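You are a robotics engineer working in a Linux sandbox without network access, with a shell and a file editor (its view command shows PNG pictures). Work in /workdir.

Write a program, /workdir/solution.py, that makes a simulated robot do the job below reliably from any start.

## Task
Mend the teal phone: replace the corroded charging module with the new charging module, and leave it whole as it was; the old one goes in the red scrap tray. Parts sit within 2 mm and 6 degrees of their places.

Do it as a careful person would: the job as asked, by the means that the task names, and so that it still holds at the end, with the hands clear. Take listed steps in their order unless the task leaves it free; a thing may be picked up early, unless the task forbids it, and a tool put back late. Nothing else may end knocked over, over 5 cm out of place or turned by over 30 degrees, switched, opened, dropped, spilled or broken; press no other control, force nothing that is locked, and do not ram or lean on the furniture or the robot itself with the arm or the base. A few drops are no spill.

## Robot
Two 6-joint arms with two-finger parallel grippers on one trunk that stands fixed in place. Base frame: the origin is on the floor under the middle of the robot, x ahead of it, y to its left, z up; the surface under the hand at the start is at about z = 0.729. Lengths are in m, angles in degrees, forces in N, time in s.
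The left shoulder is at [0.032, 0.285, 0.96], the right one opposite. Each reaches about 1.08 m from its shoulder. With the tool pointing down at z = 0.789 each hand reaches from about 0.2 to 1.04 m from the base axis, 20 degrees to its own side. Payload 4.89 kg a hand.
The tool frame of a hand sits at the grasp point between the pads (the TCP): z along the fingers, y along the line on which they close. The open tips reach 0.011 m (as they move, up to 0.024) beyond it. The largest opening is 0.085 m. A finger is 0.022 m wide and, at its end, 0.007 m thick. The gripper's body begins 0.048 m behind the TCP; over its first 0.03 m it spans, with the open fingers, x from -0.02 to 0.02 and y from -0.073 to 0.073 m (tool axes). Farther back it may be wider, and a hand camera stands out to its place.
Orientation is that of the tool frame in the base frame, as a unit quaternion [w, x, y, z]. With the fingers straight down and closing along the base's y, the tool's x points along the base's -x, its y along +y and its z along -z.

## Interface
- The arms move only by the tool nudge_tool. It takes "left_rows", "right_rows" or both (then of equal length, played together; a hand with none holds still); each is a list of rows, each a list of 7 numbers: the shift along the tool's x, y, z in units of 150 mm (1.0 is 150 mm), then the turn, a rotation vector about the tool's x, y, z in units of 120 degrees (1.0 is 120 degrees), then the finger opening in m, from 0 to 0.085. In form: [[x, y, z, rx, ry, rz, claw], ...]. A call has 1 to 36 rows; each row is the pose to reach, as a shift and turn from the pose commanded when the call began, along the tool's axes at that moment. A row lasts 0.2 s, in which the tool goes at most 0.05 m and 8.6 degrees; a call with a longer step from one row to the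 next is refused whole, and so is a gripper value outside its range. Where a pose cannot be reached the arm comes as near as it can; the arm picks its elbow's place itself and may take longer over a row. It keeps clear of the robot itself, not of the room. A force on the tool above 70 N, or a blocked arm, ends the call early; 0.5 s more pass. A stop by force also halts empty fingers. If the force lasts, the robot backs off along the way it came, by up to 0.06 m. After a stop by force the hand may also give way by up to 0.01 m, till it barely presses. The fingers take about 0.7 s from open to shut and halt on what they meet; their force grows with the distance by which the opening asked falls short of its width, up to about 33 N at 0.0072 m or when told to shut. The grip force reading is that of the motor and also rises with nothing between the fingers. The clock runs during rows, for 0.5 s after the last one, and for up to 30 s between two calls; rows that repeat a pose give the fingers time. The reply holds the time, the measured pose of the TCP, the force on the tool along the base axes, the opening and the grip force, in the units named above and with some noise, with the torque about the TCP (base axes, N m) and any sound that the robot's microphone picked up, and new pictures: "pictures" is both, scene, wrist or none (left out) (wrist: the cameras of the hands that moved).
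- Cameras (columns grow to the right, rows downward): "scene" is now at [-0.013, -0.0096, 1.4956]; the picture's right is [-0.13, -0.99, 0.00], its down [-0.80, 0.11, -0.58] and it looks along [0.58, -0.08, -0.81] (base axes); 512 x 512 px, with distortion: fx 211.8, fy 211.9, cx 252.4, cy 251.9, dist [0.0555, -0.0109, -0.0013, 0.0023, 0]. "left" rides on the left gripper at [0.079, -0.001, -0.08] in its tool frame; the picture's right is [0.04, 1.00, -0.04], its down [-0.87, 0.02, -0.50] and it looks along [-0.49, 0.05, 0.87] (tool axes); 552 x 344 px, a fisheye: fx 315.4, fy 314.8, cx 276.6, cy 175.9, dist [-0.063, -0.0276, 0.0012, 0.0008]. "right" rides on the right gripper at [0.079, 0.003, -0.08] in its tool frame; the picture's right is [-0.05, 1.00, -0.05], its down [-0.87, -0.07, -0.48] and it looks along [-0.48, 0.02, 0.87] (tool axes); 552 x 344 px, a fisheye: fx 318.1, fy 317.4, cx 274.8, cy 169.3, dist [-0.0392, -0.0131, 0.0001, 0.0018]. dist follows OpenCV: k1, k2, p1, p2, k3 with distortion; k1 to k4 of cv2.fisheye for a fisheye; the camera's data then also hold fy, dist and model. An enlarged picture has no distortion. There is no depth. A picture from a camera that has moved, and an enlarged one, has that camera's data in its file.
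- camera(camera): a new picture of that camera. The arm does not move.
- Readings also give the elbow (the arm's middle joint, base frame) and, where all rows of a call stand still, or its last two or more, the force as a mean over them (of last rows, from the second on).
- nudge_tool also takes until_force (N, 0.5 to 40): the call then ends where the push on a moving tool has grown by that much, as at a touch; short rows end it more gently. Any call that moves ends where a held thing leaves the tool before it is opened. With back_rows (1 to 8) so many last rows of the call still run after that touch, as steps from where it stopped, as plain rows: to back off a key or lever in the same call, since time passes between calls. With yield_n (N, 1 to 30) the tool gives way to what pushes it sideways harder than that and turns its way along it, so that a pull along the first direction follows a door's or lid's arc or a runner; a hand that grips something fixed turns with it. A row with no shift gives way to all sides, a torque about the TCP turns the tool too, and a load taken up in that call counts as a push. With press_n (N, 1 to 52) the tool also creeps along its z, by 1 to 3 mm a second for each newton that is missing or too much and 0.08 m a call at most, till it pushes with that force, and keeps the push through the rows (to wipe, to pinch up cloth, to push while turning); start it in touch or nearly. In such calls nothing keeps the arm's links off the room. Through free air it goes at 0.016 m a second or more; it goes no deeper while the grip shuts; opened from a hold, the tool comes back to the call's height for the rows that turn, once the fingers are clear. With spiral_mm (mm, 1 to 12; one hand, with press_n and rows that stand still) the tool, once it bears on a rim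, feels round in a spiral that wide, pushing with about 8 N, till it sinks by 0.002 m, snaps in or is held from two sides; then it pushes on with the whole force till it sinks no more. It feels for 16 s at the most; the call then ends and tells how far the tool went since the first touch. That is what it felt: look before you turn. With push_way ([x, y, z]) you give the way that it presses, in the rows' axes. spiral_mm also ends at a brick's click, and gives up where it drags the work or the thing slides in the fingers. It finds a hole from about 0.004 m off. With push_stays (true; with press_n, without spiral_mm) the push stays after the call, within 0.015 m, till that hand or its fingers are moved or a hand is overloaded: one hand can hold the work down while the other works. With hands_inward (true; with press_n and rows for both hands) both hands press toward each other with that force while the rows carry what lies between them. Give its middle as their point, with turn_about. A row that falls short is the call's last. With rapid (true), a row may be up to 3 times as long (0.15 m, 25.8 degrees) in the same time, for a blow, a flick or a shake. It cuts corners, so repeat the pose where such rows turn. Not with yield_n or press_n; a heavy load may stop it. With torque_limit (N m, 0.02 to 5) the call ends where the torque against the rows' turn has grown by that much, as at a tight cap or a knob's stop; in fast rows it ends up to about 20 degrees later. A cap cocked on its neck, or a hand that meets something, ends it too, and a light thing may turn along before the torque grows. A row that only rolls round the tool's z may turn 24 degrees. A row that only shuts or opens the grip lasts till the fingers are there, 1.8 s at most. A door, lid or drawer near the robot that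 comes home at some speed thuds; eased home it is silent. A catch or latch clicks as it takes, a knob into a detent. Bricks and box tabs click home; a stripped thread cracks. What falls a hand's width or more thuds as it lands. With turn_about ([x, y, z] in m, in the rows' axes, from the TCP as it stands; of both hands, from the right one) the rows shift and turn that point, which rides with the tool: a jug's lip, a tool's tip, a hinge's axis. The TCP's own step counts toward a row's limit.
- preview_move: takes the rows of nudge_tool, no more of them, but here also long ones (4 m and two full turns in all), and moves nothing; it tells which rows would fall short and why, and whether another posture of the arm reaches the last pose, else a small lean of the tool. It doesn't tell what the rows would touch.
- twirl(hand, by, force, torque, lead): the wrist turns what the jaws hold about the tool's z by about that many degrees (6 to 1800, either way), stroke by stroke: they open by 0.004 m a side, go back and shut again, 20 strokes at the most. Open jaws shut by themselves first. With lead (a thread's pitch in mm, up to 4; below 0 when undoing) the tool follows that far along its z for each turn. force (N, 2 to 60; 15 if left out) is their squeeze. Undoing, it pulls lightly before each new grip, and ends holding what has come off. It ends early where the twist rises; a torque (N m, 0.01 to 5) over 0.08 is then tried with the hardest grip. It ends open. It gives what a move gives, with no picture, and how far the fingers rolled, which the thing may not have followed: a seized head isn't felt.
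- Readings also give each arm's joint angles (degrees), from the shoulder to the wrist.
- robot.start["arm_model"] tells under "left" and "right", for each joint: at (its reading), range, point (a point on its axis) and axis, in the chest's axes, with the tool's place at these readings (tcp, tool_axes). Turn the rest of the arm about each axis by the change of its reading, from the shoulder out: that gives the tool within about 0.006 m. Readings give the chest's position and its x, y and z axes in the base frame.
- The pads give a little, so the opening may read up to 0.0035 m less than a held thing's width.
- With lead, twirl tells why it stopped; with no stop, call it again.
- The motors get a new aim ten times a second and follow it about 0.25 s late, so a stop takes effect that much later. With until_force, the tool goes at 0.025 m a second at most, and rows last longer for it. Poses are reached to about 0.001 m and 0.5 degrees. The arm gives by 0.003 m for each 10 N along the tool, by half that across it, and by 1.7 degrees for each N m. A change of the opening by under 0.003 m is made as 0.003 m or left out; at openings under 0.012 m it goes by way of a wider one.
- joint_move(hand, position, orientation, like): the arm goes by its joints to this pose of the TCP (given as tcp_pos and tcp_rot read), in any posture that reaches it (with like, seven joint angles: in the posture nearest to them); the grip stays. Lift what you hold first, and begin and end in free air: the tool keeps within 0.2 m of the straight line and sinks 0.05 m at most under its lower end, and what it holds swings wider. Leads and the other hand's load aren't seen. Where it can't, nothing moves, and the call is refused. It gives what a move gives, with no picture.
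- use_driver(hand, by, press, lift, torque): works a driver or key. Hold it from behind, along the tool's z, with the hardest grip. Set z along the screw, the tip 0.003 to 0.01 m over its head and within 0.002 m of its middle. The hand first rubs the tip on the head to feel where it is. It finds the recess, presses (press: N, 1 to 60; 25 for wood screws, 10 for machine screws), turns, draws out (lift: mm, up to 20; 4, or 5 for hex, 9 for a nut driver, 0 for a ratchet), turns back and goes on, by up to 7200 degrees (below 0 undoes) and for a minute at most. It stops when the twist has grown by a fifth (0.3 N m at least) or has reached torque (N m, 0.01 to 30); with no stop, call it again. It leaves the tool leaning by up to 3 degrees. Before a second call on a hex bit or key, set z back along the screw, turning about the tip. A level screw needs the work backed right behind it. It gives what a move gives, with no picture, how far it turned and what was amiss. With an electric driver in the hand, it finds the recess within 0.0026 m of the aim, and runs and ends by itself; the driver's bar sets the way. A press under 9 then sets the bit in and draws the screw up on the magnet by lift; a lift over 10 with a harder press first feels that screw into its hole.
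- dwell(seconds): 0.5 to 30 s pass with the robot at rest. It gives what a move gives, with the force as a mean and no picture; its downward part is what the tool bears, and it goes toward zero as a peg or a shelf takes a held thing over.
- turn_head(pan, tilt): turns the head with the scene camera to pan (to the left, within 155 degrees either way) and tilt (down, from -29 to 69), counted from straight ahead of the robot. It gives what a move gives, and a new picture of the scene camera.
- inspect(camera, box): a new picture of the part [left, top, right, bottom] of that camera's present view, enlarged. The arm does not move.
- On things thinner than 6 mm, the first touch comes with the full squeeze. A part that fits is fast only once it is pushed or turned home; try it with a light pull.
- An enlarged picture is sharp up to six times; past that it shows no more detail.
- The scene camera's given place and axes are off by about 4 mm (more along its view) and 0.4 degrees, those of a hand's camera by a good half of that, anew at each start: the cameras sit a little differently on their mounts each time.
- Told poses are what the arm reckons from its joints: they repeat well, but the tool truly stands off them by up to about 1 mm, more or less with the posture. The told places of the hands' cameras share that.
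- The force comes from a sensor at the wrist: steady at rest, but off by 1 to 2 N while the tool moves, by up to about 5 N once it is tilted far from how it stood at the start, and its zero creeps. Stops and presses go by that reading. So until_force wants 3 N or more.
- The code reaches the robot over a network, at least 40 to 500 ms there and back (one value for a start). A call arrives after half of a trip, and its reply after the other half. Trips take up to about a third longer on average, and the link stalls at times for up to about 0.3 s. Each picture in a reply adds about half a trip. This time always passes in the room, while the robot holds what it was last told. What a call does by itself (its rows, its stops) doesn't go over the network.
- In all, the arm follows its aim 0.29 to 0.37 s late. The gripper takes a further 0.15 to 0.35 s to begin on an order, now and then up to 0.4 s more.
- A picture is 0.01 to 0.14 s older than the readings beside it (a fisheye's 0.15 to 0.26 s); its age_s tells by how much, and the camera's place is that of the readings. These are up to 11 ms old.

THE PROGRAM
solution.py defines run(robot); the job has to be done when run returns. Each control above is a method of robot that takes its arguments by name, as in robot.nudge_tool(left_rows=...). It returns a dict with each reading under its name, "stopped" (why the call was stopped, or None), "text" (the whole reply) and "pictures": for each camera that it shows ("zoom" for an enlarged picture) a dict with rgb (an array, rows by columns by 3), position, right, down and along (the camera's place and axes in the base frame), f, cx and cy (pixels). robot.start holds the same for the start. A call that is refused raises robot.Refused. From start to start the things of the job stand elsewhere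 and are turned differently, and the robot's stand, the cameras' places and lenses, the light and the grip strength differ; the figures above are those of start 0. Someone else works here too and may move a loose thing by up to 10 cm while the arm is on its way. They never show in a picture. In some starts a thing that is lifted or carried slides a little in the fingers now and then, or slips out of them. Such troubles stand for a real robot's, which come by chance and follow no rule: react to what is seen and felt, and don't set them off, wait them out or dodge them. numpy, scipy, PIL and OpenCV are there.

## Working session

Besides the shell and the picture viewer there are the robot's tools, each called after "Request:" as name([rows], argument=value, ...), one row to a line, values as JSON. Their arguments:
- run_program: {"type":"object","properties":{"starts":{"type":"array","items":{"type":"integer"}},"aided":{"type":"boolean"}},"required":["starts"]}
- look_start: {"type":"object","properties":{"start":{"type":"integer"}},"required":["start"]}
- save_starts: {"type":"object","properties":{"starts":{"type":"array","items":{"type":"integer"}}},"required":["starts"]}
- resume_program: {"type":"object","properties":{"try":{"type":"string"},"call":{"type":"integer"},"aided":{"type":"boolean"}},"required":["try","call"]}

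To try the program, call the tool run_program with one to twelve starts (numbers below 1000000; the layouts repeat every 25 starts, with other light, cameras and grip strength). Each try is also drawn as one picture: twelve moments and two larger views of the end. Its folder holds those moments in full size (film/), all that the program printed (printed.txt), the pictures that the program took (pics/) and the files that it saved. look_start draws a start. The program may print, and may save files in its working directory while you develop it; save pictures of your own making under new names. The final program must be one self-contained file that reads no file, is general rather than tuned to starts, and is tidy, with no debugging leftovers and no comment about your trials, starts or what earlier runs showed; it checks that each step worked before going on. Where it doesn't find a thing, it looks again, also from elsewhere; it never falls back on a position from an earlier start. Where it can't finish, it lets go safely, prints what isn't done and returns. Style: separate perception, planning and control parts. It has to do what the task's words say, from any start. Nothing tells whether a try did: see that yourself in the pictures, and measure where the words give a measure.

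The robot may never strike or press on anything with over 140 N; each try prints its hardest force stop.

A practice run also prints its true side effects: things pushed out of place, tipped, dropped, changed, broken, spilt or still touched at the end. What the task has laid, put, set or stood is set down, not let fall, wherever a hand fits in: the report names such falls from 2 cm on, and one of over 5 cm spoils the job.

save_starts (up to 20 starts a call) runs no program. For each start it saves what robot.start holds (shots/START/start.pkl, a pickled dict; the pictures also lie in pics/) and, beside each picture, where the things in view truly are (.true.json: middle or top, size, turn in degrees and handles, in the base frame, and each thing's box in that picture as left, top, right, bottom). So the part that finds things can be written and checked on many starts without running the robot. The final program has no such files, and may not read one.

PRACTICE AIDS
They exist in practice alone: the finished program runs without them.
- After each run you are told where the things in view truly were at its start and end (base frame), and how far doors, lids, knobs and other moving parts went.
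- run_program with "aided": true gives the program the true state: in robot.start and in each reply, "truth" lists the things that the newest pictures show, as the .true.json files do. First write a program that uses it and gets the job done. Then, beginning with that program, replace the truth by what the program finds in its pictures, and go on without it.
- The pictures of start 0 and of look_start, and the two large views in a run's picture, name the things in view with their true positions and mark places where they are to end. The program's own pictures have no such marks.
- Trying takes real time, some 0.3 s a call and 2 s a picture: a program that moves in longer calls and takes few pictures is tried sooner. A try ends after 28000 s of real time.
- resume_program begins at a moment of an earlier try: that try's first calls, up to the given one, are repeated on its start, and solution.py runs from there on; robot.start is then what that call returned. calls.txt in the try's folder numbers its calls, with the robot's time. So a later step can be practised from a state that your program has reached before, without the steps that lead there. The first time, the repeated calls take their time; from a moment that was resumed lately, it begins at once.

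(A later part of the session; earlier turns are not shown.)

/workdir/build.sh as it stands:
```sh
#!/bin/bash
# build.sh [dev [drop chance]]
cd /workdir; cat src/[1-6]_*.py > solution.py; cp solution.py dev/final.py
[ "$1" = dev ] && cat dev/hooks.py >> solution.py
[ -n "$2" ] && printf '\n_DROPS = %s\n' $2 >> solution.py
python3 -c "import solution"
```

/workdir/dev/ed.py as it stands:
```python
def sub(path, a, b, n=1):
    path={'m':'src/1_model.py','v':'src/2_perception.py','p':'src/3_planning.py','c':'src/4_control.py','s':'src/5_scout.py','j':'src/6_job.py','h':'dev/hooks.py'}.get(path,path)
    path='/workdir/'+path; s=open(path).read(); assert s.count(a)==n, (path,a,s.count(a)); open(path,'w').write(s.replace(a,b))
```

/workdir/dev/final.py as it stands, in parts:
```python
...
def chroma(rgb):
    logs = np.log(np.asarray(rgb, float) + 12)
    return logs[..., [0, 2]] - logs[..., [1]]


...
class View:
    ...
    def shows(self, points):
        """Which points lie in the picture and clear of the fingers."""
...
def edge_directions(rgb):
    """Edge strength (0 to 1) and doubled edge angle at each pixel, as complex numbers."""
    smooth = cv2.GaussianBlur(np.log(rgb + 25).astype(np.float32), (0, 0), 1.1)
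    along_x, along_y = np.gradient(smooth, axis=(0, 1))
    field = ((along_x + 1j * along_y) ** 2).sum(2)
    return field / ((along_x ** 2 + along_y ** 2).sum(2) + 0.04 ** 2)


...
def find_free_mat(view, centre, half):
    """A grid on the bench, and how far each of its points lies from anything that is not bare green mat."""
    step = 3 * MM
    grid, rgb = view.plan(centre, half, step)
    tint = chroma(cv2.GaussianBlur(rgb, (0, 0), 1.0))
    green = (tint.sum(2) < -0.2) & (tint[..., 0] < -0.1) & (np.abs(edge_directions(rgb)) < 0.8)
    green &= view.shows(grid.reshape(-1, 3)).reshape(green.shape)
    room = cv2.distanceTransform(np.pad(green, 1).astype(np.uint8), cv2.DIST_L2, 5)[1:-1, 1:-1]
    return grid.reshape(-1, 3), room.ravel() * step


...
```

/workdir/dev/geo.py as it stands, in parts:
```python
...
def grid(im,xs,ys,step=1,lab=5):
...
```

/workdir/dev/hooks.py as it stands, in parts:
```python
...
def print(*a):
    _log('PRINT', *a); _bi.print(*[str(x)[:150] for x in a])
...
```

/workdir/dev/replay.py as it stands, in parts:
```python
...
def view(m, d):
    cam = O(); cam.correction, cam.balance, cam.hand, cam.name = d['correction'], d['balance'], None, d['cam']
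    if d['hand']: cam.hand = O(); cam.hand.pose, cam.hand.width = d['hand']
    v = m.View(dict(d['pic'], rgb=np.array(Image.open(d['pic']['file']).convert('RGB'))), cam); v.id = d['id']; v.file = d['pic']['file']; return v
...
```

```bash
cd /workdir && cat src/3_planning.py src/4_control.py
```

```text
# ======================================================================================================
# Planning
# ======================================================================================================

class Bench:
    """What is known about the work place, and the hand poses that follow from it."""

    def __init__(self, phone, scale):
        self.phone, self.scale, self.unit = phone, scale, scale * MM
        self.shapes = {part: Shape(part.blocks, scale) for part in (*STACK, OLD_MODULE, NEW_MODULE)}
        self.fitted = {*STACK, OLD_MODULE}
        self.places = {part: self.seat(part) for part in self.fitted}
        self.misses = Counter()         # failed grasps on each part where it now lies
        self.tray = self.mat_points = self.mat_room = None

    def level(self, height):
        """The z of a nominal height in the phone's frame."""
        return self.phone[2, 3] + height * self.unit

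    def seat(self, part):
        return self.phone @ pose(np.array([part.seat[0], 0, part.seat[1]]) * self.unit)

    def lies_in_seat(self, part, place, proud=PROUD + 1.0):
        """Whether both ends of a part are over its seat, and no higher than given (mm)."""
        length = np.abs(self.shapes[part].points[:, :2]).max(0)
        ends = np.array([[length[0], 0, 0], [-length[0], 0, 0], [0, length[1], 0], [0, -length[1], 0]])
        off = (apply(inv(self.seat(part)) @ place, ends) - ends) / MM
        return np.abs(off[:, :2]).max() < 1.3 and off[:, 2].mean() < proud and off[:, 2].max() < proud + 0.8

    def hold(self, part, place):
        """How to take a part at a place: by choice with the fingers closing level, and anew after each miss."""
        holds = part.holds if self.lies_in_seat(part, place) else part.holds + part.spare_holds
        holds = sorted(holds, key=lambda hold: max(abs((place @ pose(yaw=hold.yaw))[2, 1]), 0.15))
        return holds[self.misses[part] % len(holds)]

    def width(self, hold):
        return hold.width * self.unit

    def grasp(self, hold, place):
        """The hand's pose for a hold on a part at a place."""
        tips = place @ pose(np.array([*hold.at, -hold.depth]) * self.unit, hold.yaw)
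        return tips @ pose((0, 0, finger_reach(self.width(hold))))

    def hover(self, hold, place, height):
        """An upright hand pose over the grasp, no lower than clears everything on the bench."""
        above = raised(levelled(self.grasp(hold, place)), height)
        return at_height(above, max(above[2, 3], self.travel_level))

    @property
    def travel_level(self):
        return self.level(COVER.seat[1] + 8) + finger_reach(0)

    def carry_level(self, part):
        """The z at which a carried part's top goes: low, but with its underside above the open phone."""
        return self.level(SPEAKER.seat[1] + 5) + self.shapes[part].height

    def resting_levels(self, part):
        """The heights at which the top of a loose part may lie."""
        return [self.level(height) + self.shapes[part].height
                for height in (MAT_LEVEL, BOARD_LEVEL + 4, HOLDER_PLATE.top, OLD_MODULE.seat[1])]

    def room_beside(self, place, radius):
        return np.linalg.norm(self.mat_points[:, :2] - place[:2, 3], axis=1) - radius

    def keep_off(self, place):
        """Note that something lies on the mat at a place."""
        self.mat_room = np.minimum(self.mat_room, self.room_beside(place, 0.04))

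    def parking(self, part, shoulder, yaw):
        """A place on the bare mat, near the phone and clear of the other parts."""
        points = self.mat_points
        needed = self.shapes[part].radius + 0.025
        room = np.min([self.mat_room] + [self.room_beside(place, self.shapes[other].radius + 0.005)
                                         for other, place in self.places.items() if other != part], axis=0)
        stretch = np.linalg.norm(points[:, :2] - shoulder[:2], axis=1)
        cost = np.linalg.norm(points[:, :2] - self.phone[:2, 3], axis=1) + 0.2 * stretch
        usable = (room > needed) & (stretch > 0.35) & (stretch < 0.82) & (points[:, 0] < self.phone[0, 3])
        if not usable.any():
            raise Setback(f"no free place on the mat for the {part.name}")
        x, y, _ = points[usable][cost[usable].argmin()]
        return pose((x, y, self.level(MAT_LEVEL) + self.shapes[part].height), yaw_of(self.phone) + yaw)

    def scrap_place(self, grip):
        """Where the old module goes in the tray, with the fingers opening along the tray's length."""
        yaw = wrap(2 * (yaw_of(self.tray) + 90)) / 2 + yaw_of(grip)
        z = self.level(BOARD_LEVEL + TRAY_FLOOR) + self.shapes[OLD_MODULE].height
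        return pose((*self.tray[:2, 3], z), yaw)

    def at_tray_height(self, place):
        return self.level(MAT_LEVEL + TRAY_FLOOR) < place[2, 3] < self.level(BOARD_LEVEL + TRAY_HEIGHT)

    def within_tray(self, place):
        offset = np.abs(inv(self.tray) @ place)[:2, 3] / MM
        return (offset < np.subtract(TRAY_HALF, 12)).all()


# Hand poses in the phone's frame that show the holder's screws from several sides.
SURVEY_STATIONS = (pose((0.035, 0, 0.125), pitch=-18), pose((0, 0.025, 0.105), yaw=70), pose((-0.055, 0, 0.060)),
                   pose((0, -0.025, 0.105), yaw=-70), pose((0.100, 0, 0.065)))


def interpolate(start, goal, pace):
    """Poses along a straight move, none farther from the last than a row allows."""
    change = untwist(inv(start) @ goal)
    count = int(np.ceil(max(np.linalg.norm(change[:3]) / pace, np.degrees(np.linalg.norm(change[3:])) / 8, 1) - 1e-6))
    return [start @ twist(change * (i + 1) / count) for i in range(count)]


# ======================================================================================================
# Control
# ======================================================================================================

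class Hand:
    """One arm and its gripper. Poses are of the grasp point: x away from the hand camera, z up the fingers."""

    TOOL_AXES = np.diag([-1.0, 1.0, -1.0, 1.0])
    TOUCH = 3.5                 # N
    SIDE_GIVE = 0.15 * MM       # per newton
    WRIST_RANGE = 160           # degrees either way

    def __init__(self, robot, side):
        self.robot, self.side = robot, side
        self.sounds = ""
        self.loaded = False
        self._read(robot.start)
        self.aim = self.pose
        self.opening = min(self.width, MAX_OPENING)
        self.shoulder = np.add(robot.start["chest position"], robot.start["arm_model"][side]["point"][0])

    def _read(self, reply):
        w, x, y, z = reply[f"{self.side}_tcp_rot"]
        tool = twist(np.r_[reply[f"{self.side}_tcp_pos"], Rotation.from_quat([x, y, z, w]).as_rotvec()])
        self.pose = tool @ self.TOOL_AXES
        self.width = reply[f"{self.side}_gripper_width"]
        self.force = np.array(reply[f"{self.side}_wrist_force"])
        self.sounds += " ".join(line for line in reply["text"].splitlines() if line.startswith("heard"))

    def _play(self, poses, **options):
        """Send poses as rows; returns why the arm stopped early, or None."""
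        for first in range(0, len(poses), 36):
            batch, start = poses[first:first + 36], self.aim
            changes = [untwist(self.TOOL_AXES @ inv(start) @ goal @ self.TOOL_AXES) for goal in batch]
            rows = [np.r_[change[:3] / 0.15, np.degrees(change[3:]) / 120, self.opening].tolist() for change in changes]
            try:
                reply = self.robot.nudge_tool(**{f"{self.side}_rows": rows}, **options)
            except self.robot.Refused as refusal:
                raise Setback(f"a move was refused: {refusal}") from refusal
            self._read(reply)
            self.aim = batch[-1]
            if reply["stopped"]:
                self.aim = self.pose
                if "row's line" in reply["stopped"]:
                    way = batch[-1][:3, 3] - start[:3, 3]
                    self.aim = shifted(start, way * ((self.pose - start)[:3, 3] @ way) / (way @ way + 1e-12))
                return reply["stopped"]
        return None

    def move(self, *goals, pace=0.03, settle=1):
        poses = []
        for start, goal in zip((self.aim, *goals), goals):
            poses += interpolate(start, goal, pace)
        stopped = self._play(poses + poses[-1:] * settle)
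        if stopped and "left the tool" in stopped and not self.loaded:
            # Empty fingers that spring back after a hard push feel to the robot like a lost load.
            stopped = self._play(interpolate(self.aim, goals[0], pace))
            if not stopped and goals[1:]:
                self.move(*goals[1:], pace=pace, settle=settle)
        if stopped:
            raise Setback(stopped)

    def feel(self, goal, pace=1.0 * MM):
        """Creep toward a pose; returns whether something was touched: that is, felt twice in one place."""
        last = None
        while stopped := self._play(interpolate(self.aim, goal, pace) + [goal], until_force=self.TOUCH):
            if "as was asked" not in stopped:
                raise Setback(stopped)
            if last is not None and np.linalg.norm((self.pose - last)[:3, 3]) < 0.7 * MM:
                return True
            last = self.pose
        return False

    def wrist_turn(self, goal):
        """How far from the middle of its range the wrist stands at a pose."""
        x, y, _ = goal[:3, 3] - self.shoulder
        return wrap(yaw_of(goal) - np.degrees(np.arctan2(y, x) - np.arcsin(min(0.133 / np.hypot(x, y), 1))))

    def can_turn_to(self, goal):
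        return abs(self.wrist_turn(goal)) < self.WRIST_RANGE

    def travel(self, goal, level, opening=None, pace=0.03):
        """Rise to a level, cross over with the wrist turning the way that is open to it, and go to the goal."""
        level = max(level, min(self.aim[2, 3], goal[2, 3]))
        start, end = (at_height(place, max(level, place[2, 3])) for place in (self.aim, goal))
        if opening is not None:
            if self.aim[2, 3] < level - 2 * MM:
                self.move(start, settle=0)
            self.opening = min(opening, MAX_OPENING)
        way = [start, end, goal]
        turn = self.wrist_turn(end) - self.wrist_turn(start)
        if abs(turn) > 120:
            way.insert(1, pose((start[:3, 3] + end[:3, 3]) / 2, yaw_of(start) + turn / 2))
        self.move(*way, pace=pace, settle=1 if abs(self.opening - self.width) < 0.01 else 4)
        # Rows count from the robot's own aim, which stops leave uncertain; in free air the pose shows it.
        drift = untwist(inv(self.aim) @ self.pose)
        if np.linalg.norm(drift[:3]) < 4 * MM:
            self.aim = self.aim @ twist(0.4 * drift)

    def set_fingers(self, opening):
        self.opening = float(np.clip(opening, 0, MAX_OPENING))
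        self.move(self.aim, settle=2)

    @property
    def squeezes(self):
        return self.width > self.opening + 1.5 * MM

    def holds(self, width):
        return self.squeezes and abs(self.width - width) < 2 * MM

    @property
    def tip_level(self):
        return self.pose[2, 3] - finger_reach(self.width)

    def press(self, most):
        """Push straight down ever harder, from a touch, till something snaps or the force is reached."""
        start, rest = self.aim, self.force
        for _ in range(14):
            push = self.force - rest
            if "snap" in self.sounds or push[2] > most:
                break
            self.move(shifted(self.aim, (*push[:2] * self.SIDE_GIVE, -2.0 * MM)), pace=2.0 * MM)
        self.move(raised(start, 2 * MM), pace=3 * MM)
```

```bash
cd /workdir && cat src/5_scout.py
```

```text
# ======================================================================================================
# Looking round: perception for which the head or the hand has to move
# ======================================================================================================

WORK_AREA = np.array([0.62, -0.03, 0.757])      # middle of the hands' reach, at about the holder's height
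FOUND = 0.6                                     # score at which a close look counts


class Scout:
    def __init__(self, robot, hand):
        self.robot, self.hand = robot, hand
        self.wrist = Camera(robot, hand.side, robot.start["pictures"][hand.side], hand)
        self.scene = Camera(robot, "scene", robot.start["pictures"]["scene"])
        self.bench = None

    def stand_back(self):
        """Raise the hand out of the head camera's way."""
        self.hand.travel(pose((0.58, -0.30, 1.06)), max(self.hand.aim[2, 3], 0.86))

    def face(self, point):
        x, y, z = point - self.scene.mount[:3, 3]
        reply = self.robot.turn_head(pan=float(np.degrees(np.arctan2(y, x))),
                                     tilt=float(min(np.degrees(np.arctan2(-z, np.hypot(x, y))), 65)))
        self.scene.mount = told_pose(reply["pictures"]["scene"])

    # ---- the phone

    def find_phone(self):
        shapes = [Shape(CLOSED_PHONE, scale) for scale in (0.96, 1.01)]
        self.stand_back()
        for aside in (0.0, 0.25, -0.25):
            centre = WORK_AREA + (0, aside, 0)
            self.face(centre)
            view = self.scene.look(square(centre, 0.27))
            sighting = best(search(view, shape, centre, 0.22) for shape in shapes)
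            if sighting.score > 0.2:
                balance_white(view, sighting.pose)
                return sighting.pose
        raise Setback("the phone is not to be seen")

    def measure_phone(self, phone):
        """Look at the holder's screws from several sides, which also shows how the hand camera truly sits."""
        marks, scale, miss = [], 1.0, np.inf
        self.wrist.correction = np.eye(4)
        for index, station in enumerate(SURVEY_STATIONS):
            self.hand.travel(phone @ station, phone[2, 3] + 0.06, opening=0.012)
            view = self.wrist.look(apply(phone, SCREWS * (1.3, 2.4, 0) * MM))
            if index == 0:
                phone = best(search(view, Shape(CLOSED_PHONE), view.slide(phone[:3, 3], phone[2, 3] + lift), 0.03,
                                    yaw_of(phone) + np.arange(-8, 9)) for lift in np.arange(-0.024, 0.025, 0.006)).pose
                balance_white(view, phone)
            for screw in SCREWS:
                near = apply(phone, screw * scale * MM)
                pixel = find_screw(view, near, 0.012) if view.shows(near[None])[0] else None
                if pixel is not None:
                    marks.append((view, screw, pixel))
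            if len(marks) >= 3:
                phone, scale, self.wrist.correction, miss = survey_holder(marks, phone)
        if len(marks) < 9 or miss > 0.3:
            raise Setback("the holder's screws were not seen clearly")
        return phone, scale

    def touch_off(self, phone, scale):
        """Touch the cover to tie the camera's heights to the fingertips."""
        top = phone @ pose((0, 0, COVER.seat[1] * scale * MM + finger_reach(0.02)))
        self.hand.travel(raised(top, 0.012), top[2, 3] + 0.02, opening=0.02)
        if not self.hand.feel(raised(top, -0.014)):
            raise Setback("the cover was not felt where it was seen")
        error = self.hand.pose[2, 3] - top[2, 3]
        self.hand.move(raised(top, error + 0.012))
        self.wrist.correction = shifted(self.wrist.correction, self.wrist.mount[2, :3] * error)
        return raised(phone, error)

    def survey(self):
        phone, scale = self.measure_phone(self.find_phone())
        self.bench = Bench(self.touch_off(phone, scale), scale)
        return self.bench

    # ---- the mat and the tray

    def look_over_bench(self):
        """Find the bare mat and the scrap tray with the head camera, turning the head if need be."""
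        bench = self.bench
        self.stand_back()
        for aside in (0.0, -0.25, 0.25):
            centre = at_height(shifted(bench.phone, (-0.1, aside - 0.08, 0)), bench.level(MAT_LEVEL))[:3, 3]
            if aside:
                self.face(centre)
            view = self.scene.look(square(centre, 0.33))
            if not aside:
                bench.mat_points, bench.mat_room = find_free_mat(view, centre, 0.36)
            tray = find_tray(view, np.r_[centre[:2], bench.level(BOARD_LEVEL + TRAY_HEIGHT / 2)], 0.42)
            if tray.score > 0.5:
                bench.tray = tray.pose
                return
        raise Setback("the scrap tray is not to be seen")

    def tray_below(self, near):
        """Look for the tray round a place with the hand camera; returns whether it is there."""
        centre = np.r_[near[:2, 3], self.bench.level(BOARD_LEVEL + TRAY_HEIGHT / 2)]
        tray = find_tray(self.wrist.look(square(centre, 0.09)), centre, 0.16)
        self.bench.tray = tray.pose if tray.score > 0.4 else None
        return self.bench.tray is not None

    def lies_in_tray(self, place):
        bench = self.bench
        if not bench.at_tray_height(place):
            return False
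        self.hand.travel(self.viewpoint(OLD_MODULE, place, 0.085), bench.travel_level, MAX_OPENING)
        return self.tray_below(place) and bench.within_tray(place)

    # ---- the parts

    def viewpoint(self, part, place, height):
        hover = self.bench.hover(self.bench.hold(part, place), place, height)
        return hover if self.hand.can_turn_to(hover) else hover @ pose(yaw=180)

    def look_closely(self, part, place, margin):
        bench = self.bench
        opening = bench.width(bench.hold(part, place)) + 0.016
        self.hand.travel(self.viewpoint(part, place, 0.025), bench.travel_level, opening)
        return self.wrist.look(apply(place, bench.shapes[part].surround(margin)))

    def confirm(self, part, place):
        """The exact pose of a part that lies within a few millimetres of a place, or None."""
        view = self.look_closely(part, place, 0.008)
        sighting = fit([view], self.bench.shapes[part], place, (3, 3, 1, 1.5, 1.5, 4),
                       sunk=self.bench.lies_in_seat(part, place))
        return sighting.pose if sighting.score > FOUND + 0.1 else None

    def seek(self, part, near):
        """The pose of a part that lies in any way within a few centimetres of a place, or None."""
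        bench, shape = self.bench, self.bench.shapes[part]
        near = pose(near[:3, 3], yaw_of(bench.phone))
        self.hand.travel(self.viewpoint(part, near, 0.085), bench.travel_level, MAX_OPENING)
        wide = self.wrist.look(square(near[:3, 3], shape.radius / 2 + 0.065))
        rough = recognise(wide, shape, near[:3, 3], 0.055, bench.resting_levels(part))
        if rough.score < FOUND / 2:
            return None
        close = self.look_closely(part, rough.pose, 0.012)
        sighting = fit([wide, close], shape, rough.pose, (4, 4, 4, 6, 6, 4), sunk=bench.lies_in_seat(part, rough.pose))
        return sighting.pose if sighting.score > FOUND else None

    def scan_for(self, part):
        """Likely places of a part anywhere round the phone, as the head camera sees them."""
        shape, doubtful = self.bench.shapes[part], []
        for x, y in ((-0.03, -0.11), (-0.03, 0.11), (-0.25, -0.11), (-0.25, 0.11), (-0.03, -0.33), (-0.25, -0.33),
                     (0.1, -0.2), (0.1, 0.02), (-0.14, 0.3)):
            self.stand_back()
            centre = np.r_[self.bench.phone[:2, 3] + (x, y), self.bench.level(BOARD_LEVEL) + shape.height]
            sighting = search(self.scene.look(square(centre, 0.125 + shape.radius / 2)), shape, centre, 0.125)
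            if sighting.score > 0.45:
                yield sighting.pose
            else:
                doubtful.append(sighting)
        for sighting in sorted(doubtful, key=lambda s: -s.score)[:3]:
            yield sighting.pose

    def locate(self, part):
        """Find a part: where it was left, else near there, else anywhere on the bench."""
        last, found = self.bench.places.get(part), None
        if last is not None:
            found = self.confirm(part, last)
            if found is None:
                found = self.seek(part, last)
        if found is None:
            sought = (self.seek(part, near) for near in self.scan_for(part))
            found = next((place for place in sought if place is not None), None)
        if found is None:
            raise Setback(f"the {part.name} is not to be seen")
        if part == STRIP and abs(yaw_of(inv(last) @ found)) > 90:
            found = found @ pose(yaw=180)       # its ends look alike: keep it the way round that it was
        self.bench.places[part] = found if tilt_of(found) > 2 else levelled(found)
        return self.bench.places[part]

    def in_fingers(self, part, grip):
        """How a held part sits in the hand's frame, given how it last did, or None."""
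        shape, hand = self.bench.shapes[part], self.hand
        view = self.wrist.look(apply(hand.pose @ grip, shape.surround(0.012)))
        freedom = (np.array([(3, 0.7, 2), (1, 4, 1.5)]) @ np.abs(grip[:3, :3])).ravel()
        sighting = fit([view], shape, hand.pose @ grip, freedom)
        if sighting.score < 0.85:
            tips = pose((0, 0, -finger_reach(hand.width)))
            slides = [tips @ pose((x * MM, 0, 0), pitch=pitch) @ inv(tips)
                      for x in range(-9, 10, 3) for pitch in (0, -8, 8, -18, 18)]
            sighting = best([sighting] + [fit([view], shape, hand.pose @ slide @ grip, freedom) for slide in slides])
        return inv(hand.pose) @ sighting.pose if sighting.score > FOUND else None
```

```bash
cd /workdir && cat src/6_job.py; cat dev/hooks.py
```

```text
# ======================================================================================================
# The job
# ======================================================================================================

ATTEMPTS = 8
SQUEEZE = 5.0 * MM          # how far the opening asked falls short of a held part's width
HARD_SQUEEZE = 8.0 * MM


class Repair:
    def __init__(self, robot):
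        self.hand, self.idle_hand = Hand(robot, "right"), Hand(robot, "left")
        self.scout = Scout(robot, self.hand)
        self.bench = None
        self.held = self.hold = None        # the part in the fingers, and how it was taken
        self.grip = None                    # its pose in the hand's frame
        self.stubborn = set()               # fitted parts that a gentle grip has not pulled free

    # ---- handling parts

    def grasp(self, part, place):
        """Close the fingers on the sides of a part."""
        bench, hand = self.bench, self.hand
        hold = bench.hold(part, place)
        width, grasp = bench.width(hold), bench.grasp(hold, place)
        if not hand.can_turn_to(grasp):
            grasp = grasp @ pose(yaw=180)
        bench.misses[part] += 1
        above = grasp @ pose((0, 0, (hold.depth + 3) * MM))
        hand.travel(above, bench.travel_level, width + hold.play * MM, pace=0.015)
        hand.feel(grasp, pace=1.5 * MM)
        if (inv(grasp) @ hand.pose)[2, 3] > 0.55 * hold.depth * MM:
            raise Setback(f"the fingers do not get down beside the {part.name}")
        hand.set_fingers(width - MM)        # fingers that shut hard at once ride up on whatever they stand on
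        hand.set_fingers(width - (HARD_SQUEEZE if part in self.stubborn else SQUEEZE))
        if not hand.holds(width):
            raise Setback(f"the fingers did not close on the {part.name}")
        self.held, self.hold, self.grip, hand.loaded = part, hold, inv(hand.pose) @ place, True

    def pull(self):
        """Draw the held part straight up out of its snap fit."""
        part, hand = self.held, self.hand
        stroke = 0.026 if part in self.stubborn else 0.016
        self.stubborn.add(part)
        hand.sounds = ""
        try:
            hand.move(raised(hand.aim, stroke), pace=3 * MM)
        finally:
            if "pop" in hand.sounds:
                self.bench.fitted.remove(part)
                self.stubborn.remove(part)
        if part in self.bench.fitted:
            raise Setback(f"the {part.name} did not come free")

    def pick(self, part, place):
        self.grasp(part, place)
        if part in self.bench.fitted:
            self.pull()
        else:
            self.hand.move(raised(self.hand.aim, 0.008), pace=3 * MM, settle=0)
        self.bench.misses[part] = 0

    def check_grip(self):
        """See how the held part now sits between the fingers."""
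        if not self.hand.holds(self.bench.width(self.hold)):
            raise Setback(f"the {self.held.name} has left the fingers")
        grip = self.scout.in_fingers(self.held, self.grip)
        if grip is None:
            raise Setback(f"the {self.held.name} has shifted in the fingers")
        self.grip = grip

    def carry(self, target):
        """Bring the held part over a place, level and just high enough."""
        level = self.bench.carry_level(self.held)
        start, goal = (at_height(levelled(place), level) @ inv(self.grip)
                       for place in (self.hand.aim @ self.grip, target))
        if tilt_of(inv(self.hand.aim) @ start) > 3:
            self.hand.move(at_height(self.hand.aim, start[2, 3]), start, pace=0.012, settle=0)
        self.hand.travel(goal, goal[2, 3], pace=0.022)

    def lower(self, target):
        """Lower the held part till it rests; returns how far above the place that is."""
        hand, goal = self.hand, target @ inv(self.grip)
        hand.move(at_height(goal, hand.aim[2, 3]), pace=0.012, settle=0)
        if not hand.feel(raised(goal, 4 * MM), pace=3.5 * MM) and not hand.feel(raised(goal, -12 * MM)):
            raise Setback(f"the {self.held.name} found no rest")
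        return hand.pose[2, 3] - goal[2, 3]

    def release(self):
        bench, part, hand = self.bench, self.held, self.hand
        bench.places[part] = bench.seat(part) if part in bench.fitted else hand.pose @ self.grip
        self.held, hand.loaded = None, False
        hand.set_fingers(bench.width(self.hold) + min(self.hold.play, 6) * MM)
        hand.move(at_height(hand.aim, max(bench.travel_level, hand.aim[2, 3] + 0.012)), pace=0.012, settle=0)

    def park(self, checked=True):
        """Lay the held part on the bare mat, as near to the phone's way round as a quarter turn of the wrist allows."""
        yaw = yaw_of(self.grip) - np.clip(yaw_of(self.grip), -90, 90)
        spot = self.bench.parking(self.held, self.hand.shoulder, yaw)
        self.carry(spot)
        if checked:
            self.check_grip()
        if self.lower(spot) > 3 * MM and checked:
            self.bench.keep_off(spot)
            raise Setback("something lies on the mat where the part was to go")
        self.release()

    def let_go(self):
        """After a setback: lay down what is still held, or note where it was lost, and lift the hand clear."""
        hand = self.hand
        if self.held and hand.squeezes:
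            try:
                hand.move(hand.pose)
                if self.held not in self.bench.fitted:
                    self.park(checked=False)
            except Setback:
                if self.held and hand.squeezes:
                    hand.feel(at_height(hand.aim, self.bench.level(MAT_LEVEL)), pace=2 * MM)
        if self.held:
            self.release()
        elif not self.bench or hand.aim[2, 3] < self.bench.travel_level - MM:
            hand.set_fingers(hand.width + 6 * MM if hand.squeezes else hand.opening)
            hand.move(raised(hand.pose, 0.02), pace=0.012)

    def feel_top(self, home):
        """How far above its fitted height the fingertips meet a part."""
        self.hand.feel(raised(home, -4 * MM))
        return self.hand.pose[2, 3] - home[2, 3]

    def press_home(self, part):
        """Press a part that lies in its seat till it snaps; returns whether it is felt to have gone down."""
        bench, hand = self.bench, self.hand
        opening = part.press_opening * bench.unit
        home = bench.seat(part) @ pose((0, 0, finger_reach(opening)), part.press_yaw)
        hand.travel(raised(home, 6 * MM), bench.travel_level, opening)
        hand.sounds = ""
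        proud = self.feel_top(home)
        if proud < (PROUD + 1.5) * MM:
            hand.press(most=48)
            proud = self.feel_top(home)
        hand.move(at_height(home, bench.travel_level), settle=0)
        if "snap" in hand.sounds or abs(proud) < 0.5 * MM:
            bench.fitted.add(part)
            bench.places[part] = bench.seat(part)
        return part in bench.fitted and abs(proud) < PROUD * MM

    # ---- the steps

    def survey(self):
        self.idle_hand.travel(pose((0.42, 0.46, 1.08)), 1.0, pace=0.045)
        self.bench = self.scout.survey()

    def take_out(self, part):
        self.pick(part, self.scout.locate(part))
        self.park()

    def scrap(self, part):
        bench, scout = self.bench, self.scout
        if scout.lies_in_tray(scout.locate(part)):
            return
        if bench.tray is None:
            scout.look_over_bench()
            scout.locate(part)
        self.pick(part, bench.places[part])
        for _ in range(3):
            expected = bench.tray
            self.carry(bench.scrap_place(self.grip))
            if not scout.tray_below(expected):
                raise Setback("the scrap tray is no longer where it stood")
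            if apart(bench.tray, expected) < 0.012:
                break
        self.check_grip()
        if self.lower(bench.scrap_place(self.grip)) > 6 * MM:
            bench.tray = None
            raise Setback("the corroded module does not get down into the tray")
        self.release()
        if not scout.lies_in_tray(scout.locate(part)):
            raise Setback("the corroded module is not in the tray")

    def put_in(self, part):
        bench, scout = self.bench, self.scout
        if not bench.lies_in_seat(part, scout.locate(part)):
            self.pick(part, bench.places[part])
            if self.hold not in part.holds or abs(yaw_of(self.grip)) > 135:
                self.park()
                self.pick(part, scout.locate(part))
            self.carry(bench.seat(part))
            self.check_grip()
            if tilt_of(self.grip) > 6:
                raise Setback(f"the {part.name} has tipped in the fingers")
            if self.lower(raised(bench.seat(part), PROUD * MM)) > 2.5 * MM:
                raise Setback(f"the {part.name} does not get down into its seat")
            self.release()
            if not bench.lies_in_seat(part, scout.locate(part)):
                raise Setback(f"the {part.name} does not lie in its seat")
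        if not self.press_home(part):
            self.pick(part, scout.locate(part))
            raise Setback(f"the {part.name} did not snap home")

    def steps(self):
        return [("find the phone", self.survey),
                ("find the bare mat and the scrap tray", self.scout.look_over_bench),
                *[(f"take out the {part.name}", self.take_out, part) for part in STACK[::-1]],
                ("put the corroded module in the scrap tray", self.scrap, OLD_MODULE),
                *[(f"fit the {part.name}", self.put_in, part) for part in (NEW_MODULE, *STACK)],
                ("see that the corroded module is still in the tray", self.scrap, OLD_MODULE)]

    def persist(self, step, *arguments):
        """Do a step, starting it afresh after each setback."""
        for attempts_left in reversed(range(ATTEMPTS)):
            try:
                return step(*arguments)
            except Setback as setback:
                if not attempts_left:
                    raise
                print(f"Trying again: {setback}")
            with suppress(Setback):
                self.let_go()


def run(robot):
    repair = Repair(robot)
    remaining = repair.steps()
    try:
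        while remaining:
            repair.persist(*remaining[0][1:])
            remaining.pop(0)
        print("The phone is mended and the corroded module lies in the scrap tray.")
    except Setback as setback:
        print(f"Stopped: {setback}. Not done: {'; '.join(step[0] for step in remaining)}.")
    with suppress(Setback):
        repair.let_go()
        repair.scout.stand_back()


# ---------------- development hooks
import pickle as _pk, time as _tm, traceback as _tb, builtins as _bi
np.set_printoptions(precision=2, suppress=True, linewidth=220)
_S = dict(t=0, call=0, pic=0, truth={}, rep=None, calls=[])
_TN = {"back cover": "teal back cover", "battery": "flat battery", "speaker box": "speaker box", "link strip": "link strip",
       "corroded module": "corroded charging module", "new module": "charging module"}
def _log(*a):
    with open('log.txt', 'a') as f: _bi.print('%3d %5.1f' % (_S['call'], _S['t']), *a, file=f)
def print(*a):
    _log('PRINT', *a); _bi.print(*[str(x)[:150] for x in a])
def _ps(T):
    e = Rotation.from_matrix(T[:3, :3]).as_euler('ZYX', degrees=True)
    return '(%.1f %.1f %.1f | %.1f %.1f %.1f)' % (*(T[:3, 3] * 1000), *e)
class _Robot:
    def __init__(s, r):
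        s._r = r; s.start = r.start; s.Refused = r.Refused
    def __getattr__(s, n):
        def f(**k):
            if n == 'nudge_tool' and _S.get('drop') and len(k.get('right_rows', ())) > 6: r = _drop(s._r, k['right_rows'])
            else: r = getattr(s._r, n)(**k)
            _S['call'] += 1; _S['t'] = r.get('time', _S['t'])
            for t in r.get('truth', []): _S['truth'][t['name']] = (t, _S['call'])
            if n == 'inspect': _S['pic'] += 1
            c = dict(r); c['pictures'] = {a: {x: (y if x != 'rgb' else y.shape) for x, y in b.items()} for a, b in r.get('pictures', {}).items()}
            _S['calls'].append((n, k, c))
            return r
        return f
_DROPS = 0
def _drop(robot, rows):
    _S['drop'] = 0; rng = _S['rng']; h = _S['rep'].hand; b = _S['rep'].bench
    P = np.array([apply(inv(b.phone) @ h.aim @ h.TOOL_AXES, np.array(r[:3]) * 0.15) for r in rows])
    near = [i for i in range(1, len(rows) - 1) if abs(P[i, 0]) < 0.16 and abs(P[i, 1]) < 0.24] or [2]
    i = max(int(rng.choice(near)) - 2, 0)
    rows = [list(r[:6]) + [min(r[6] + 0.014, 0.085) if n >= i else r[6]] for n, r in enumerate(rows[:i + 4])]
    r = robot.nudge_tool(right_rows=rows); t = r['text']
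    r = robot.nudge_tool(right_rows=[[0] * 6 + [h.opening]] * 3); r['stopped'] = 'TEST DROP: the held thing left the tool'
    _log('  DROP', _S['rep'].held.name, [l for l in t.splitlines() if l.startswith('heard')])
    return r
def _maybe_drop(s, target):
    rng = _S.setdefault('rng', np.random.default_rng(int(s.bench.phone[0, 3] * 1e9) + int(_tm.time())))
    key = (s.held.name, _S.get('step'))
    if key not in _S.setdefault('dropped', set()) and rng.random() < _DROPS: _S['drop'] = 1
    _S['dropped'].add(key)
def _wrap(owner, name, after=None, before=None):
    g = globals(); old = getattr(owner, name) if owner else g[name]
    def new(*a, **k):
        if before: before(*a, **k)
        r = old(*a, **k)
        if after: after(r, *a, **k)
        return r
    setattr(owner, name, new) if owner else g.__setitem__(name, new)
def _rel(T):
    b = _S['rep'].scout.bench
    return _ps(inv(b.phone) @ T) if b else _ps(T)
def _play_after(r, h, poses, **o):
    tip = h.pose @ pose((0, 0, -finger_reach(h.width)))
    snd = [l for l in _S['calls'][-1][2]['text'].splitlines() if l.startswith(('heard', 'stops so'))]
    _log('    mv', 'F' if o else ' ', 'tip', _rel(tip), 'err', (h.aim[:3, 3] - h.pose[:3, 3]) * 1000, 'w %.1f/%.1f g %.0f' % (h.width * 1000, h.opening * 1000, _S['calls'][-1][2][h.side + '_grasp_force']), 'f', h.force, *snd, (r or '')[28:70])
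_wrap(Hand, '_play', _play_after)
_wrap(Camera, 'look', lambda v, *a: setattr(v, 'id', _S['pic']))
def _name(shape):
    b = _S['rep'].scout.bench
    return next((p for p, s in b.shapes.items() if s is shape), None) if b else None
def _fit_after(r, views, shape, guess, *a, **k):
    p = _name(shape); b = _S['rep'].scout.bench; tr = ''
    if p and _TN[p.name] in _S['truth']:
        t, c = _S['truth'][_TN[p.name]]
        mid = apply(r.pose, [(shape.points[:, 0].max() + shape.points[:, 0].min()) / 2, 0, -shape.height / 2])
        tr = 'vs truth%s %s yaw %.1f tilt %d' % ('' if c == _S['call'] else '(old)', (mid - t['centre']) * 1000, wrap(yaw_of(r.pose) - t['yaw'] - 90), t['tilt'])
    _log('  fit', p.name if p else '', [v.id for v in views], 'score %.2f' % r.score, 'seat', _ps(inv(b.seat(p)) @ r.pose) if p else '', 'chg', _ps(inv(guess) @ r.pose), tr)
_wrap(None, 'fit', _fit_after)
_wrap(None, 'search', lambda r, v, sh, *a, **k: _log('  search', getattr(_name(sh), 'name', ''), v.id, 'score %.2f' % r.score, _ps(r.pose)))
_wrap(None, 'find_tray', lambda r, v, *a: _log('  tray', v.id, 'score %.2f' % r.score, _ps(r.pose), [_S['truth'].get('red scrap tray', [{}])[0].get(k) for k in ('centre', 'yaw')]))
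_wrap(None, 'survey_holder', lambda r, m, g: _log('  survey', len(m), _ps(r[0]), 'scale %.4f' % r[1], 'cam', _ps(r[2]), 'miss %.3f' % r[3]))
_wrap(None, 'balance_white', lambda r, v, p: _log('  balance', v.camera.name, v.camera.balance, 'light %.0f' % v.light))
_wrap(Repair, '__init__', lambda r, s, rb: _S.__setitem__('rep', s))
_wrap(Scout, 'touch_off', lambda r, s, p, sc: _log('  touch_off %.2f' % ((r[2, 3] - p[2, 3]) * 1000), _S['truth'].get('phone body', [None])[0]))
for _n in ('take_out', 'scrap', 'put_in', 'grasp', 'carry', 'lower', 'press_home', 'seek', 'scan_for', 'let_go'):
    _wrap(Repair if hasattr(Repair, _n) else Scout, _n, None, lambda s, *a, _n=_n, **k: _log(('== ' if _n in ('take_out', 'scrap', 'put_in', 'loosen') else ' -') + _n, *[x.name for x in a if isinstance(x, Part)]))
for _n in ('take_out', 'scrap', 'put_in'): _wrap(Repair, _n, None, lambda *a, _n=_n: _S.__setitem__('step', _n))
_wrap(Repair, 'carry', lambda *a: _S.__setitem__('drop', 0), _maybe_drop)
_wrap(Repair, 'lower', lambda r, *a: _log('  rest %.1f' % (r * 1000)))
_wrap(Repair, 'feel_top', lambda r, *a: _log('  proud %.1f' % (r * 1000)))
_wrap(Scout, 'in_fingers', lambda r, s, p, g: _log('  slide', p.name, _ps(inv(g) @ r) if r is not None else None))
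_wrap(None, 'find_screw', lambda r, v, n, h: r is None and _log('  no screw', v.id, n * 1000))
def _leaflet(r, s):
    t = _S['truth'].get('port repair leaflet')
    if t and not _S.get('leaf'): _S['leaf'] = 1; s.scene.look(np.array(t[0]['centre']) + [[0.05, .2, .13], [-.1, -.2, -.13], [-.1, .2, -.13]]); _log('  leaflet', _S['pic'])
_wrap(Scout, 'look_over_bench', _leaflet)
_run = run
def run(robot):
    t0 = _tm.time()
    try:
        _run(_Robot(robot))
    except Exception:
        _log(_tb.format_exc()); _bi.print(_tb.format_exc()[-400:])
    st = dict(robot.start); st['pictures'] = {a: {x: (y if x != 'rgb' else y.shape) for x, y in b.items()} for a, b in st['pictures'].items()}
    _pk.dump((st, _S['calls']), open('calls.pkl', 'wb'))
    _log('real %.0f s cpu %.0f s pics %d' % (_tm.time() - t0, _tm.process_time(), _S['pic']))
```

```bash
cd /workdir; ls runs; cat dev/mat.py dev/replay.py dev/resume.py dev/resume_tail.py dev/ed.py dev/ctx.sh dev/drops.py dev/show.py
```

```text
002_start0
003_start0
004_start0
005_start0
006_start0
007_start0
008_start0
009_start0
010_start0
011_start0
012_start0
013_start0
014_start0
015_start0
016_start1
016_start4
016_start5
016_start7
017_start5
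018_start0
018_start2
018_start3
018_start4
018_start5
018_start6
018_start8
018_start9
020_start25
020_start26
020_start27
020_start28
020_start31
020_start32
import sys; sys.path.insert(0,'dev')
from replay import *
m=module('/workdir/dev/final.py'); ims=[]
for r in sys.argv[1:]:
    c=[c for c in cases(r) if c['kind']=='find_free_mat'][0]; v=view(m,c['views'][0])
    g,rgb=v.plan(*c['args'],0.003); pts,room=m.find_free_mat(v,*c['args']); room=room.reshape(g.shape[:2])
    im=rgb.clip(0,255).astype(np.uint8); b=im.copy(); b[room==0]=(255,0,255); b[(room>0.1)]//=2
    ims.append(np.vstack([im[::-1,::-1],b[::-1,::-1]]))
Image.fromarray(np.hstack(ims)).save('/tmp/o.png')
"""Offline replay of a recorded run: cases(run) -> list of fit/search inputs usable with the current source."""
import pickle, glob, sys, os, importlib.util, numpy as np, cv2, tempfile
from PIL import Image
np.set_printoptions(precision=2, suppress=True, linewidth=220)
def module(path, name='m'):
    spec = importlib.util.spec_from_file_location(name, path); m = importlib.util.module_from_spec(spec); sys.modules[name] = m; spec.loader.exec_module(m); return m
class End(BaseException): pass
class Fake:
    class Refused(Exception): pass
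    def __init__(s, run):
        st, s.calls = pickle.load(open(run + '/calls.pkl', 'rb')); s.i = 0
        s.zooms = sorted(glob.glob(run + '/pics/*_zoom.png'), key=lambda f: int(os.path.basename(f).split('_')[0])); s.z = 0
        s.start = s.fill(st)
    def fill(s, r):
        r = dict(r); r['pictures'] = {k: dict(v) for k, v in r['pictures'].items()}
        for k, p in r['pictures'].items():
            if k == 'zoom':
                p['file'] = s.zooms[s.z]; p['rgb'] = np.array(Image.open(s.zooms[s.z]).convert('RGB')); s.z += 1
            else: p['rgb'] = np.zeros(p['rgb'], np.uint8)
        return r
    def __getattr__(s, n):
        def f(**k):
            if s.i >= len(s.calls): raise End()
            m, _, r = s.calls[s.i]; s.i += 1
            assert m == n, (m, n, s.i)
            if isinstance(r, str): raise s.Refused(r)
            return s.fill(r)
        return f
def cases(run):
    run = os.path.abspath(run); cache = run + '/cases.pkl'
    if os.path.exists(cache): return pickle.load(open(cache, 'rb'))
    m = module(run + '/solution.py', 'old'); out = []; m._DROPS = 0
    init = m.View.__init__
    def vinit(v, picture, camera, *a, **k):
        init(v, picture, camera, *a, **k); v.pic = {k: x for k, x in picture.items() if k != 'rgb'}
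        v.handstate = (camera.hand.pose, camera.hand.width) if camera.hand else None
    m.View.__init__ = vinit
    vd = lambda v: dict(pic=v.pic, hand=v.handstate, correction=v.camera.correction.copy(), balance=v.camera.balance.copy(), id=v.id, cam=v.camera.name)
    def rec(name):
        old = getattr(m, name)
        def new(views, *a, **k):
            r = old(views, *a, **k); b = m._S['rep'].bench
            p = m._name(a[0]) if isinstance(a[0], m.Shape) else None
            t = m._S['truth'].get(m._TN[p.name]) if p else None
            fr = sys._getframe(1); callers = []
            while fr is not None: callers.append(fr.f_code.co_name); fr = fr.f_back
            out.append(dict(kind=name, run=os.path.basename(run), call=m._S['call'], views=[vd(v) for v in (views if isinstance(views, list) else [views])], part=p.name if p else None,
                            args=[x for x in a if not isinstance(x, m.Shape)], kw=k, scale=b.scale if b else None, phone=b.phone if b else None, callers=[c for c in callers if c not in ('new', '<genexpr>', '<listcomp>')][:4],
                            truth=t[0] if t else None, fresh=bool(t) and t[1] == m._S['call'], alltruth={k: v[0] for k, v in m._S['truth'].items()},
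                            pose=getattr(r, 'pose', None), score=getattr(r, 'score', None)))
            return r
        setattr(m, name, new)
    for n in ('fit', 'search', 'find_tray', 'find_screw', 'find_free_mat'):
        if hasattr(m, n): rec(n)
    cwd = os.getcwd(); os.chdir(tempfile.mkdtemp()); so = sys.stdout; sys.stdout = open(os.devnull, 'w')
    try: m._run(m._Robot(Fake(run)))
    except End: pass
    finally: os.chdir(cwd); sys.stdout = so
    pickle.dump(out, open(cache, 'wb')); return out
class O: pass
def view(m, d):
    cam = O(); cam.correction, cam.balance, cam.hand, cam.name = d['correction'], d['balance'], None, d['cam']
    if d['hand']: cam.hand = O(); cam.hand.pose, cam.hand.width = d['hand']
    v = m.View(dict(d['pic'], rgb=np.array(Image.open(d['pic']['file']).convert('RGB'))), cam); v.id = d['id']; v.file = d['pic']['file']; return v
def part(m, name): return next(p for p in (*m.STACK, m.OLD_MODULE, m.NEW_MODULE) if p.name == name)
def ps(T):
    from scipy.spatial.transform import Rotation
    return '(%5.1f %5.1f %5.1f |%5.1f %4.1f %4.1f)' % (*(T[:3, 3] * 1000), *Rotation.from_matrix(T[:3, :3]).as_euler('ZYX', degrees=True))
def draw(m, v, shape, poses, k=1):
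    im = np.array(Image.open(v.file).convert('RGB')); im = cv2.resize(im, None, fx=k, fy=k)
    for T, c in zip(poses, ((0, 255, 0), (255, 0, 255), (0, 255, 255))):
        for p in v.project(m.apply(T, shape.points)): cv2.circle(im, tuple(int(x) for x in ((p + .5) * k - .5) * 16), 24, c, -1, cv2.LINE_AA, 4)
    return im
"""resume.py run call [script.py] : build a dev solution.py that goes on from that call (script defines go(rep))"""
import sys, base64, zlib, subprocess; sys.path.insert(0,'/workdir/dev')
from replay import *
run=os.path.abspath(sys.argv[1]); N=int(sys.argv[2])
m=module(run+'/solution.py','old'); m._DROPS=0; f=Fake(run); f.calls=f.calls[:N]; lens=f.start['pictures']
cur=[0]; old=m.Repair.persist
def persist(s,*a): old(s,*a); cur[0]+=1
m.Repair.persist=persist
last={}; play=m.Hand._play
def _play(h,*a,**k):
    r=play(h,*a,**k); last[h.side]=h.opening; return r
m.Hand._play=_play
cwd=os.getcwd(); os.chdir(tempfile.mkdtemp())
try: m._run(m._Robot(f))
except End: pass
os.chdir(cwd); r=m._S['rep']; b=r.bench; sc=r.scout
keep=b.mat_room>0.03
st=dict(step=cur[0],phone=b.phone,scale=b.scale,places={p.name:v for p,v in b.places.items()},fitted=[p.name for p in b.fitted],tray=b.tray,mat=(b.mat_points[keep].astype('f4'),b.mat_room[keep].astype('f4')),
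  corr=sc.wrist.correction,bal=(sc.wrist.balance,sc.scene.balance),mount=(sc.wrist.mount,sc.scene.mount),held=r.held and r.held.name,grip=r.grip,aim=r.hand.aim,opening=last['right'],lens=lens)
subprocess.run(['./build.sh','dev'])
with open('solution.py','a') as o:
    o.write('\n_STATE=%r\n'%base64.b64encode(zlib.compress(pickle.dumps(st))))
    o.write(open('dev/resume_tail.py').read())
    if len(sys.argv)>3: o.write(open(sys.argv[3]).read()+'\nRepair.steps=lambda s:[("go",lambda: go(s))]\nATTEMPTS=1\n')
print('step',cur[0],r.steps()[cur[0]][0],'held',st['held'])
import base64 as _b64, zlib as _zl
_st = _pk.loads(_zl.decompress(_b64.b64decode(_STATE))); _init0 = Repair.__init__; _steps0 = Repair.steps
def _init(s, robot):
    robot.start = dict(robot.start, pictures=_st['lens'], arm_model=robot.start.get('arm_model') or {'right': {'point': [[0.06, -0.42, 0]]}, 'left': {'point': [[0.06, 0.42, 0]]}})
    _init0(s, robot); P = {p.name: p for p in (*STACK, OLD_MODULE, NEW_MODULE)}; sc = s.scout
    b = s.bench = sc.bench = Bench(_st['phone'], _st['scale'])
    b.places = {P[k]: v for k, v in _st['places'].items()}; b.fitted = {P[k] for k in _st['fitted']}; b.tray = _st['tray']; b.mat_points, b.mat_room = (x.astype(float) for x in _st['mat'])
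    sc.wrist.correction = _st['corr']; sc.wrist.balance, sc.scene.balance = _st['bal']; sc.wrist.mount, sc.scene.mount = _st['mount']
    s.held = P.get(_st['held']); s.grip = _st['grip']; s.hand.aim = _st['aim']; s.hand.opening = _st['opening']; s.hand.loaded = bool(s.held)
Repair.__init__ = _init
Repair.steps = lambda s: _steps0(s)[_st['step']:]
def sub(path, a, b, n=1):
    path={'m':'src/1_model.py','v':'src/2_perception.py','p':'src/3_planning.py','c':'src/4_control.py','s':'src/5_scout.py','j':'src/6_job.py','h':'dev/hooks.py'}.get(path,path)
    path='/workdir/'+path; s=open(path).read(); assert s.count(a)==n, (path,a,s.count(a)); open(path,'w').write(s.replace(a,b))
#!/bin/bash
# ctx.sh run from to : log lines of these calls
awk -v a=$2 -v b=$3 '$1>=a && $1<=b' /workdir/runs/$1/log.txt | sed 's/ *the force on the tool changed.*/ TOUCH/; s/  */ /g' | cut -c1-${4:-190}
"""list drops of runs: where the part landed and how many seeks it took"""
import sys; sys.path.insert(0,'/workdir/dev')
from replay import *
import re
for run in sys.argv[1:]:
    L=open(run+'/log.txt').read().splitlines()
    for i,l in enumerate(L):
        if 'PRINT Trying' in l and 'left the tool' in l:
            j=next((k for k in range(i+1,len(L)) if '-grasp' in L[k] or 'PRINT' in L[k] or '-turn_over' in L[k]),len(L)-1)
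            seg=L[i:j]; f=[x for x in seg if ' fit ' in x]; n=sum('-seek' in x for x in seg)
            nxt=next((x for x in L[j:j+14] if 'PRINT' in x),'')
            if not f: continue
            s=re.sub(r'chg \([^)]*\)','',f[-1]); tilt=int(s.split()[-1]) if 'tilt' in s else -1; sc=float(re.search(r'score (\S+)',s)[1])
            if n>1 or tilt>8 or nxt or sc<0.85 or os.environ.get('ALL'): print(run[5:],l.split()[0],'T' if 'TEST' in l else 'REAL','seeks',n,' '.join(s.split()[3:]),nxt[30:70])
"""show.py run cols scale id[:which]... : overlay guess (green) and current-source fit (magenta) for the fit whose last view is id"""
import sys; sys.path.insert(0,'/workdir/dev')
from replay import *
m=module('/workdir/dev/final.py')
cs=[c for c in cases(sys.argv[1]) if c['kind']=='fit' and c['part']]; cols=int(sys.argv[2]); k=float(sys.argv[3]); ims=[]
for a in sys.argv[4:]:
    c=[c for c in cs if c['views'][-1]['id']==int(a)]; c=max(c,key=lambda c:c['score'])
    vs=[view(m,d) for d in c['views']]; sh=m.Shape(part(m,c['part']).blocks,c['scale'])
    r=m.fit(vs,sh,*c['args'],**c['kw']); im=draw(m,vs[-1],sh,[c['args'][0],r.pose],k)
    cv2.putText(im,'%s %.2f'%(a,r.score),(5,20),0,0.6,(255,255,0),2); ims.append(im)
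h=max(i.shape[0] for i in ims); w=max(i.shape[1] for i in ims); M=np.zeros((h*((len(ims)+cols-1)//cols),w*cols,3),np.uint8)
for n,i in enumerate(ims): M[n//cols*h:n//cols*h+i.shape[0],n%cols*w:n%cols*w+i.shape[1]]=i
Image.fromarray(M).save('/tmp/o.png')
```

```bash
cd /workdir && cp -r src old/src_020 && PYTHONPATH=dev python3 - <<'E'
from ed import sub
sub('v','''    tint = chroma(cv2.GaussianBlur(rgb, (0, 0), 1.0))
    green = (tint.sum(2) < -0.2) & (tint[..., 0] < -0.1) & (np.abs(edge_directions(rgb)) < 0.8)
    green &= view.shows(grid.reshape(-1, 3)).reshape(green.shape)
''','''    tint = chroma(cv2.GaussianBlur(rgb, (0, 0), 1.0))
    greenness = -tint.sum(2)
    least = max(0.4 * np.percentile(greenness, 75), 0.06)
    green = (greenness > least) & (-tint[..., 0] > least / 2) & (np.abs(edge_directions(rgb)) < 0.8)
    green &= view.shows(grid.reshape(-1, 3)).reshape(green.shape)
''')
E
./build.sh; python3 dev/mat.py runs/020_start25 runs/020_start26 runs/020_start27 runs/020_start28 runs/020_start31 runs/020_start32 && python3 -c "
from PIL import Image
i=Image.open('/tmp/o.png'); print(i.size)"
```

```text
(1446, 482)
```

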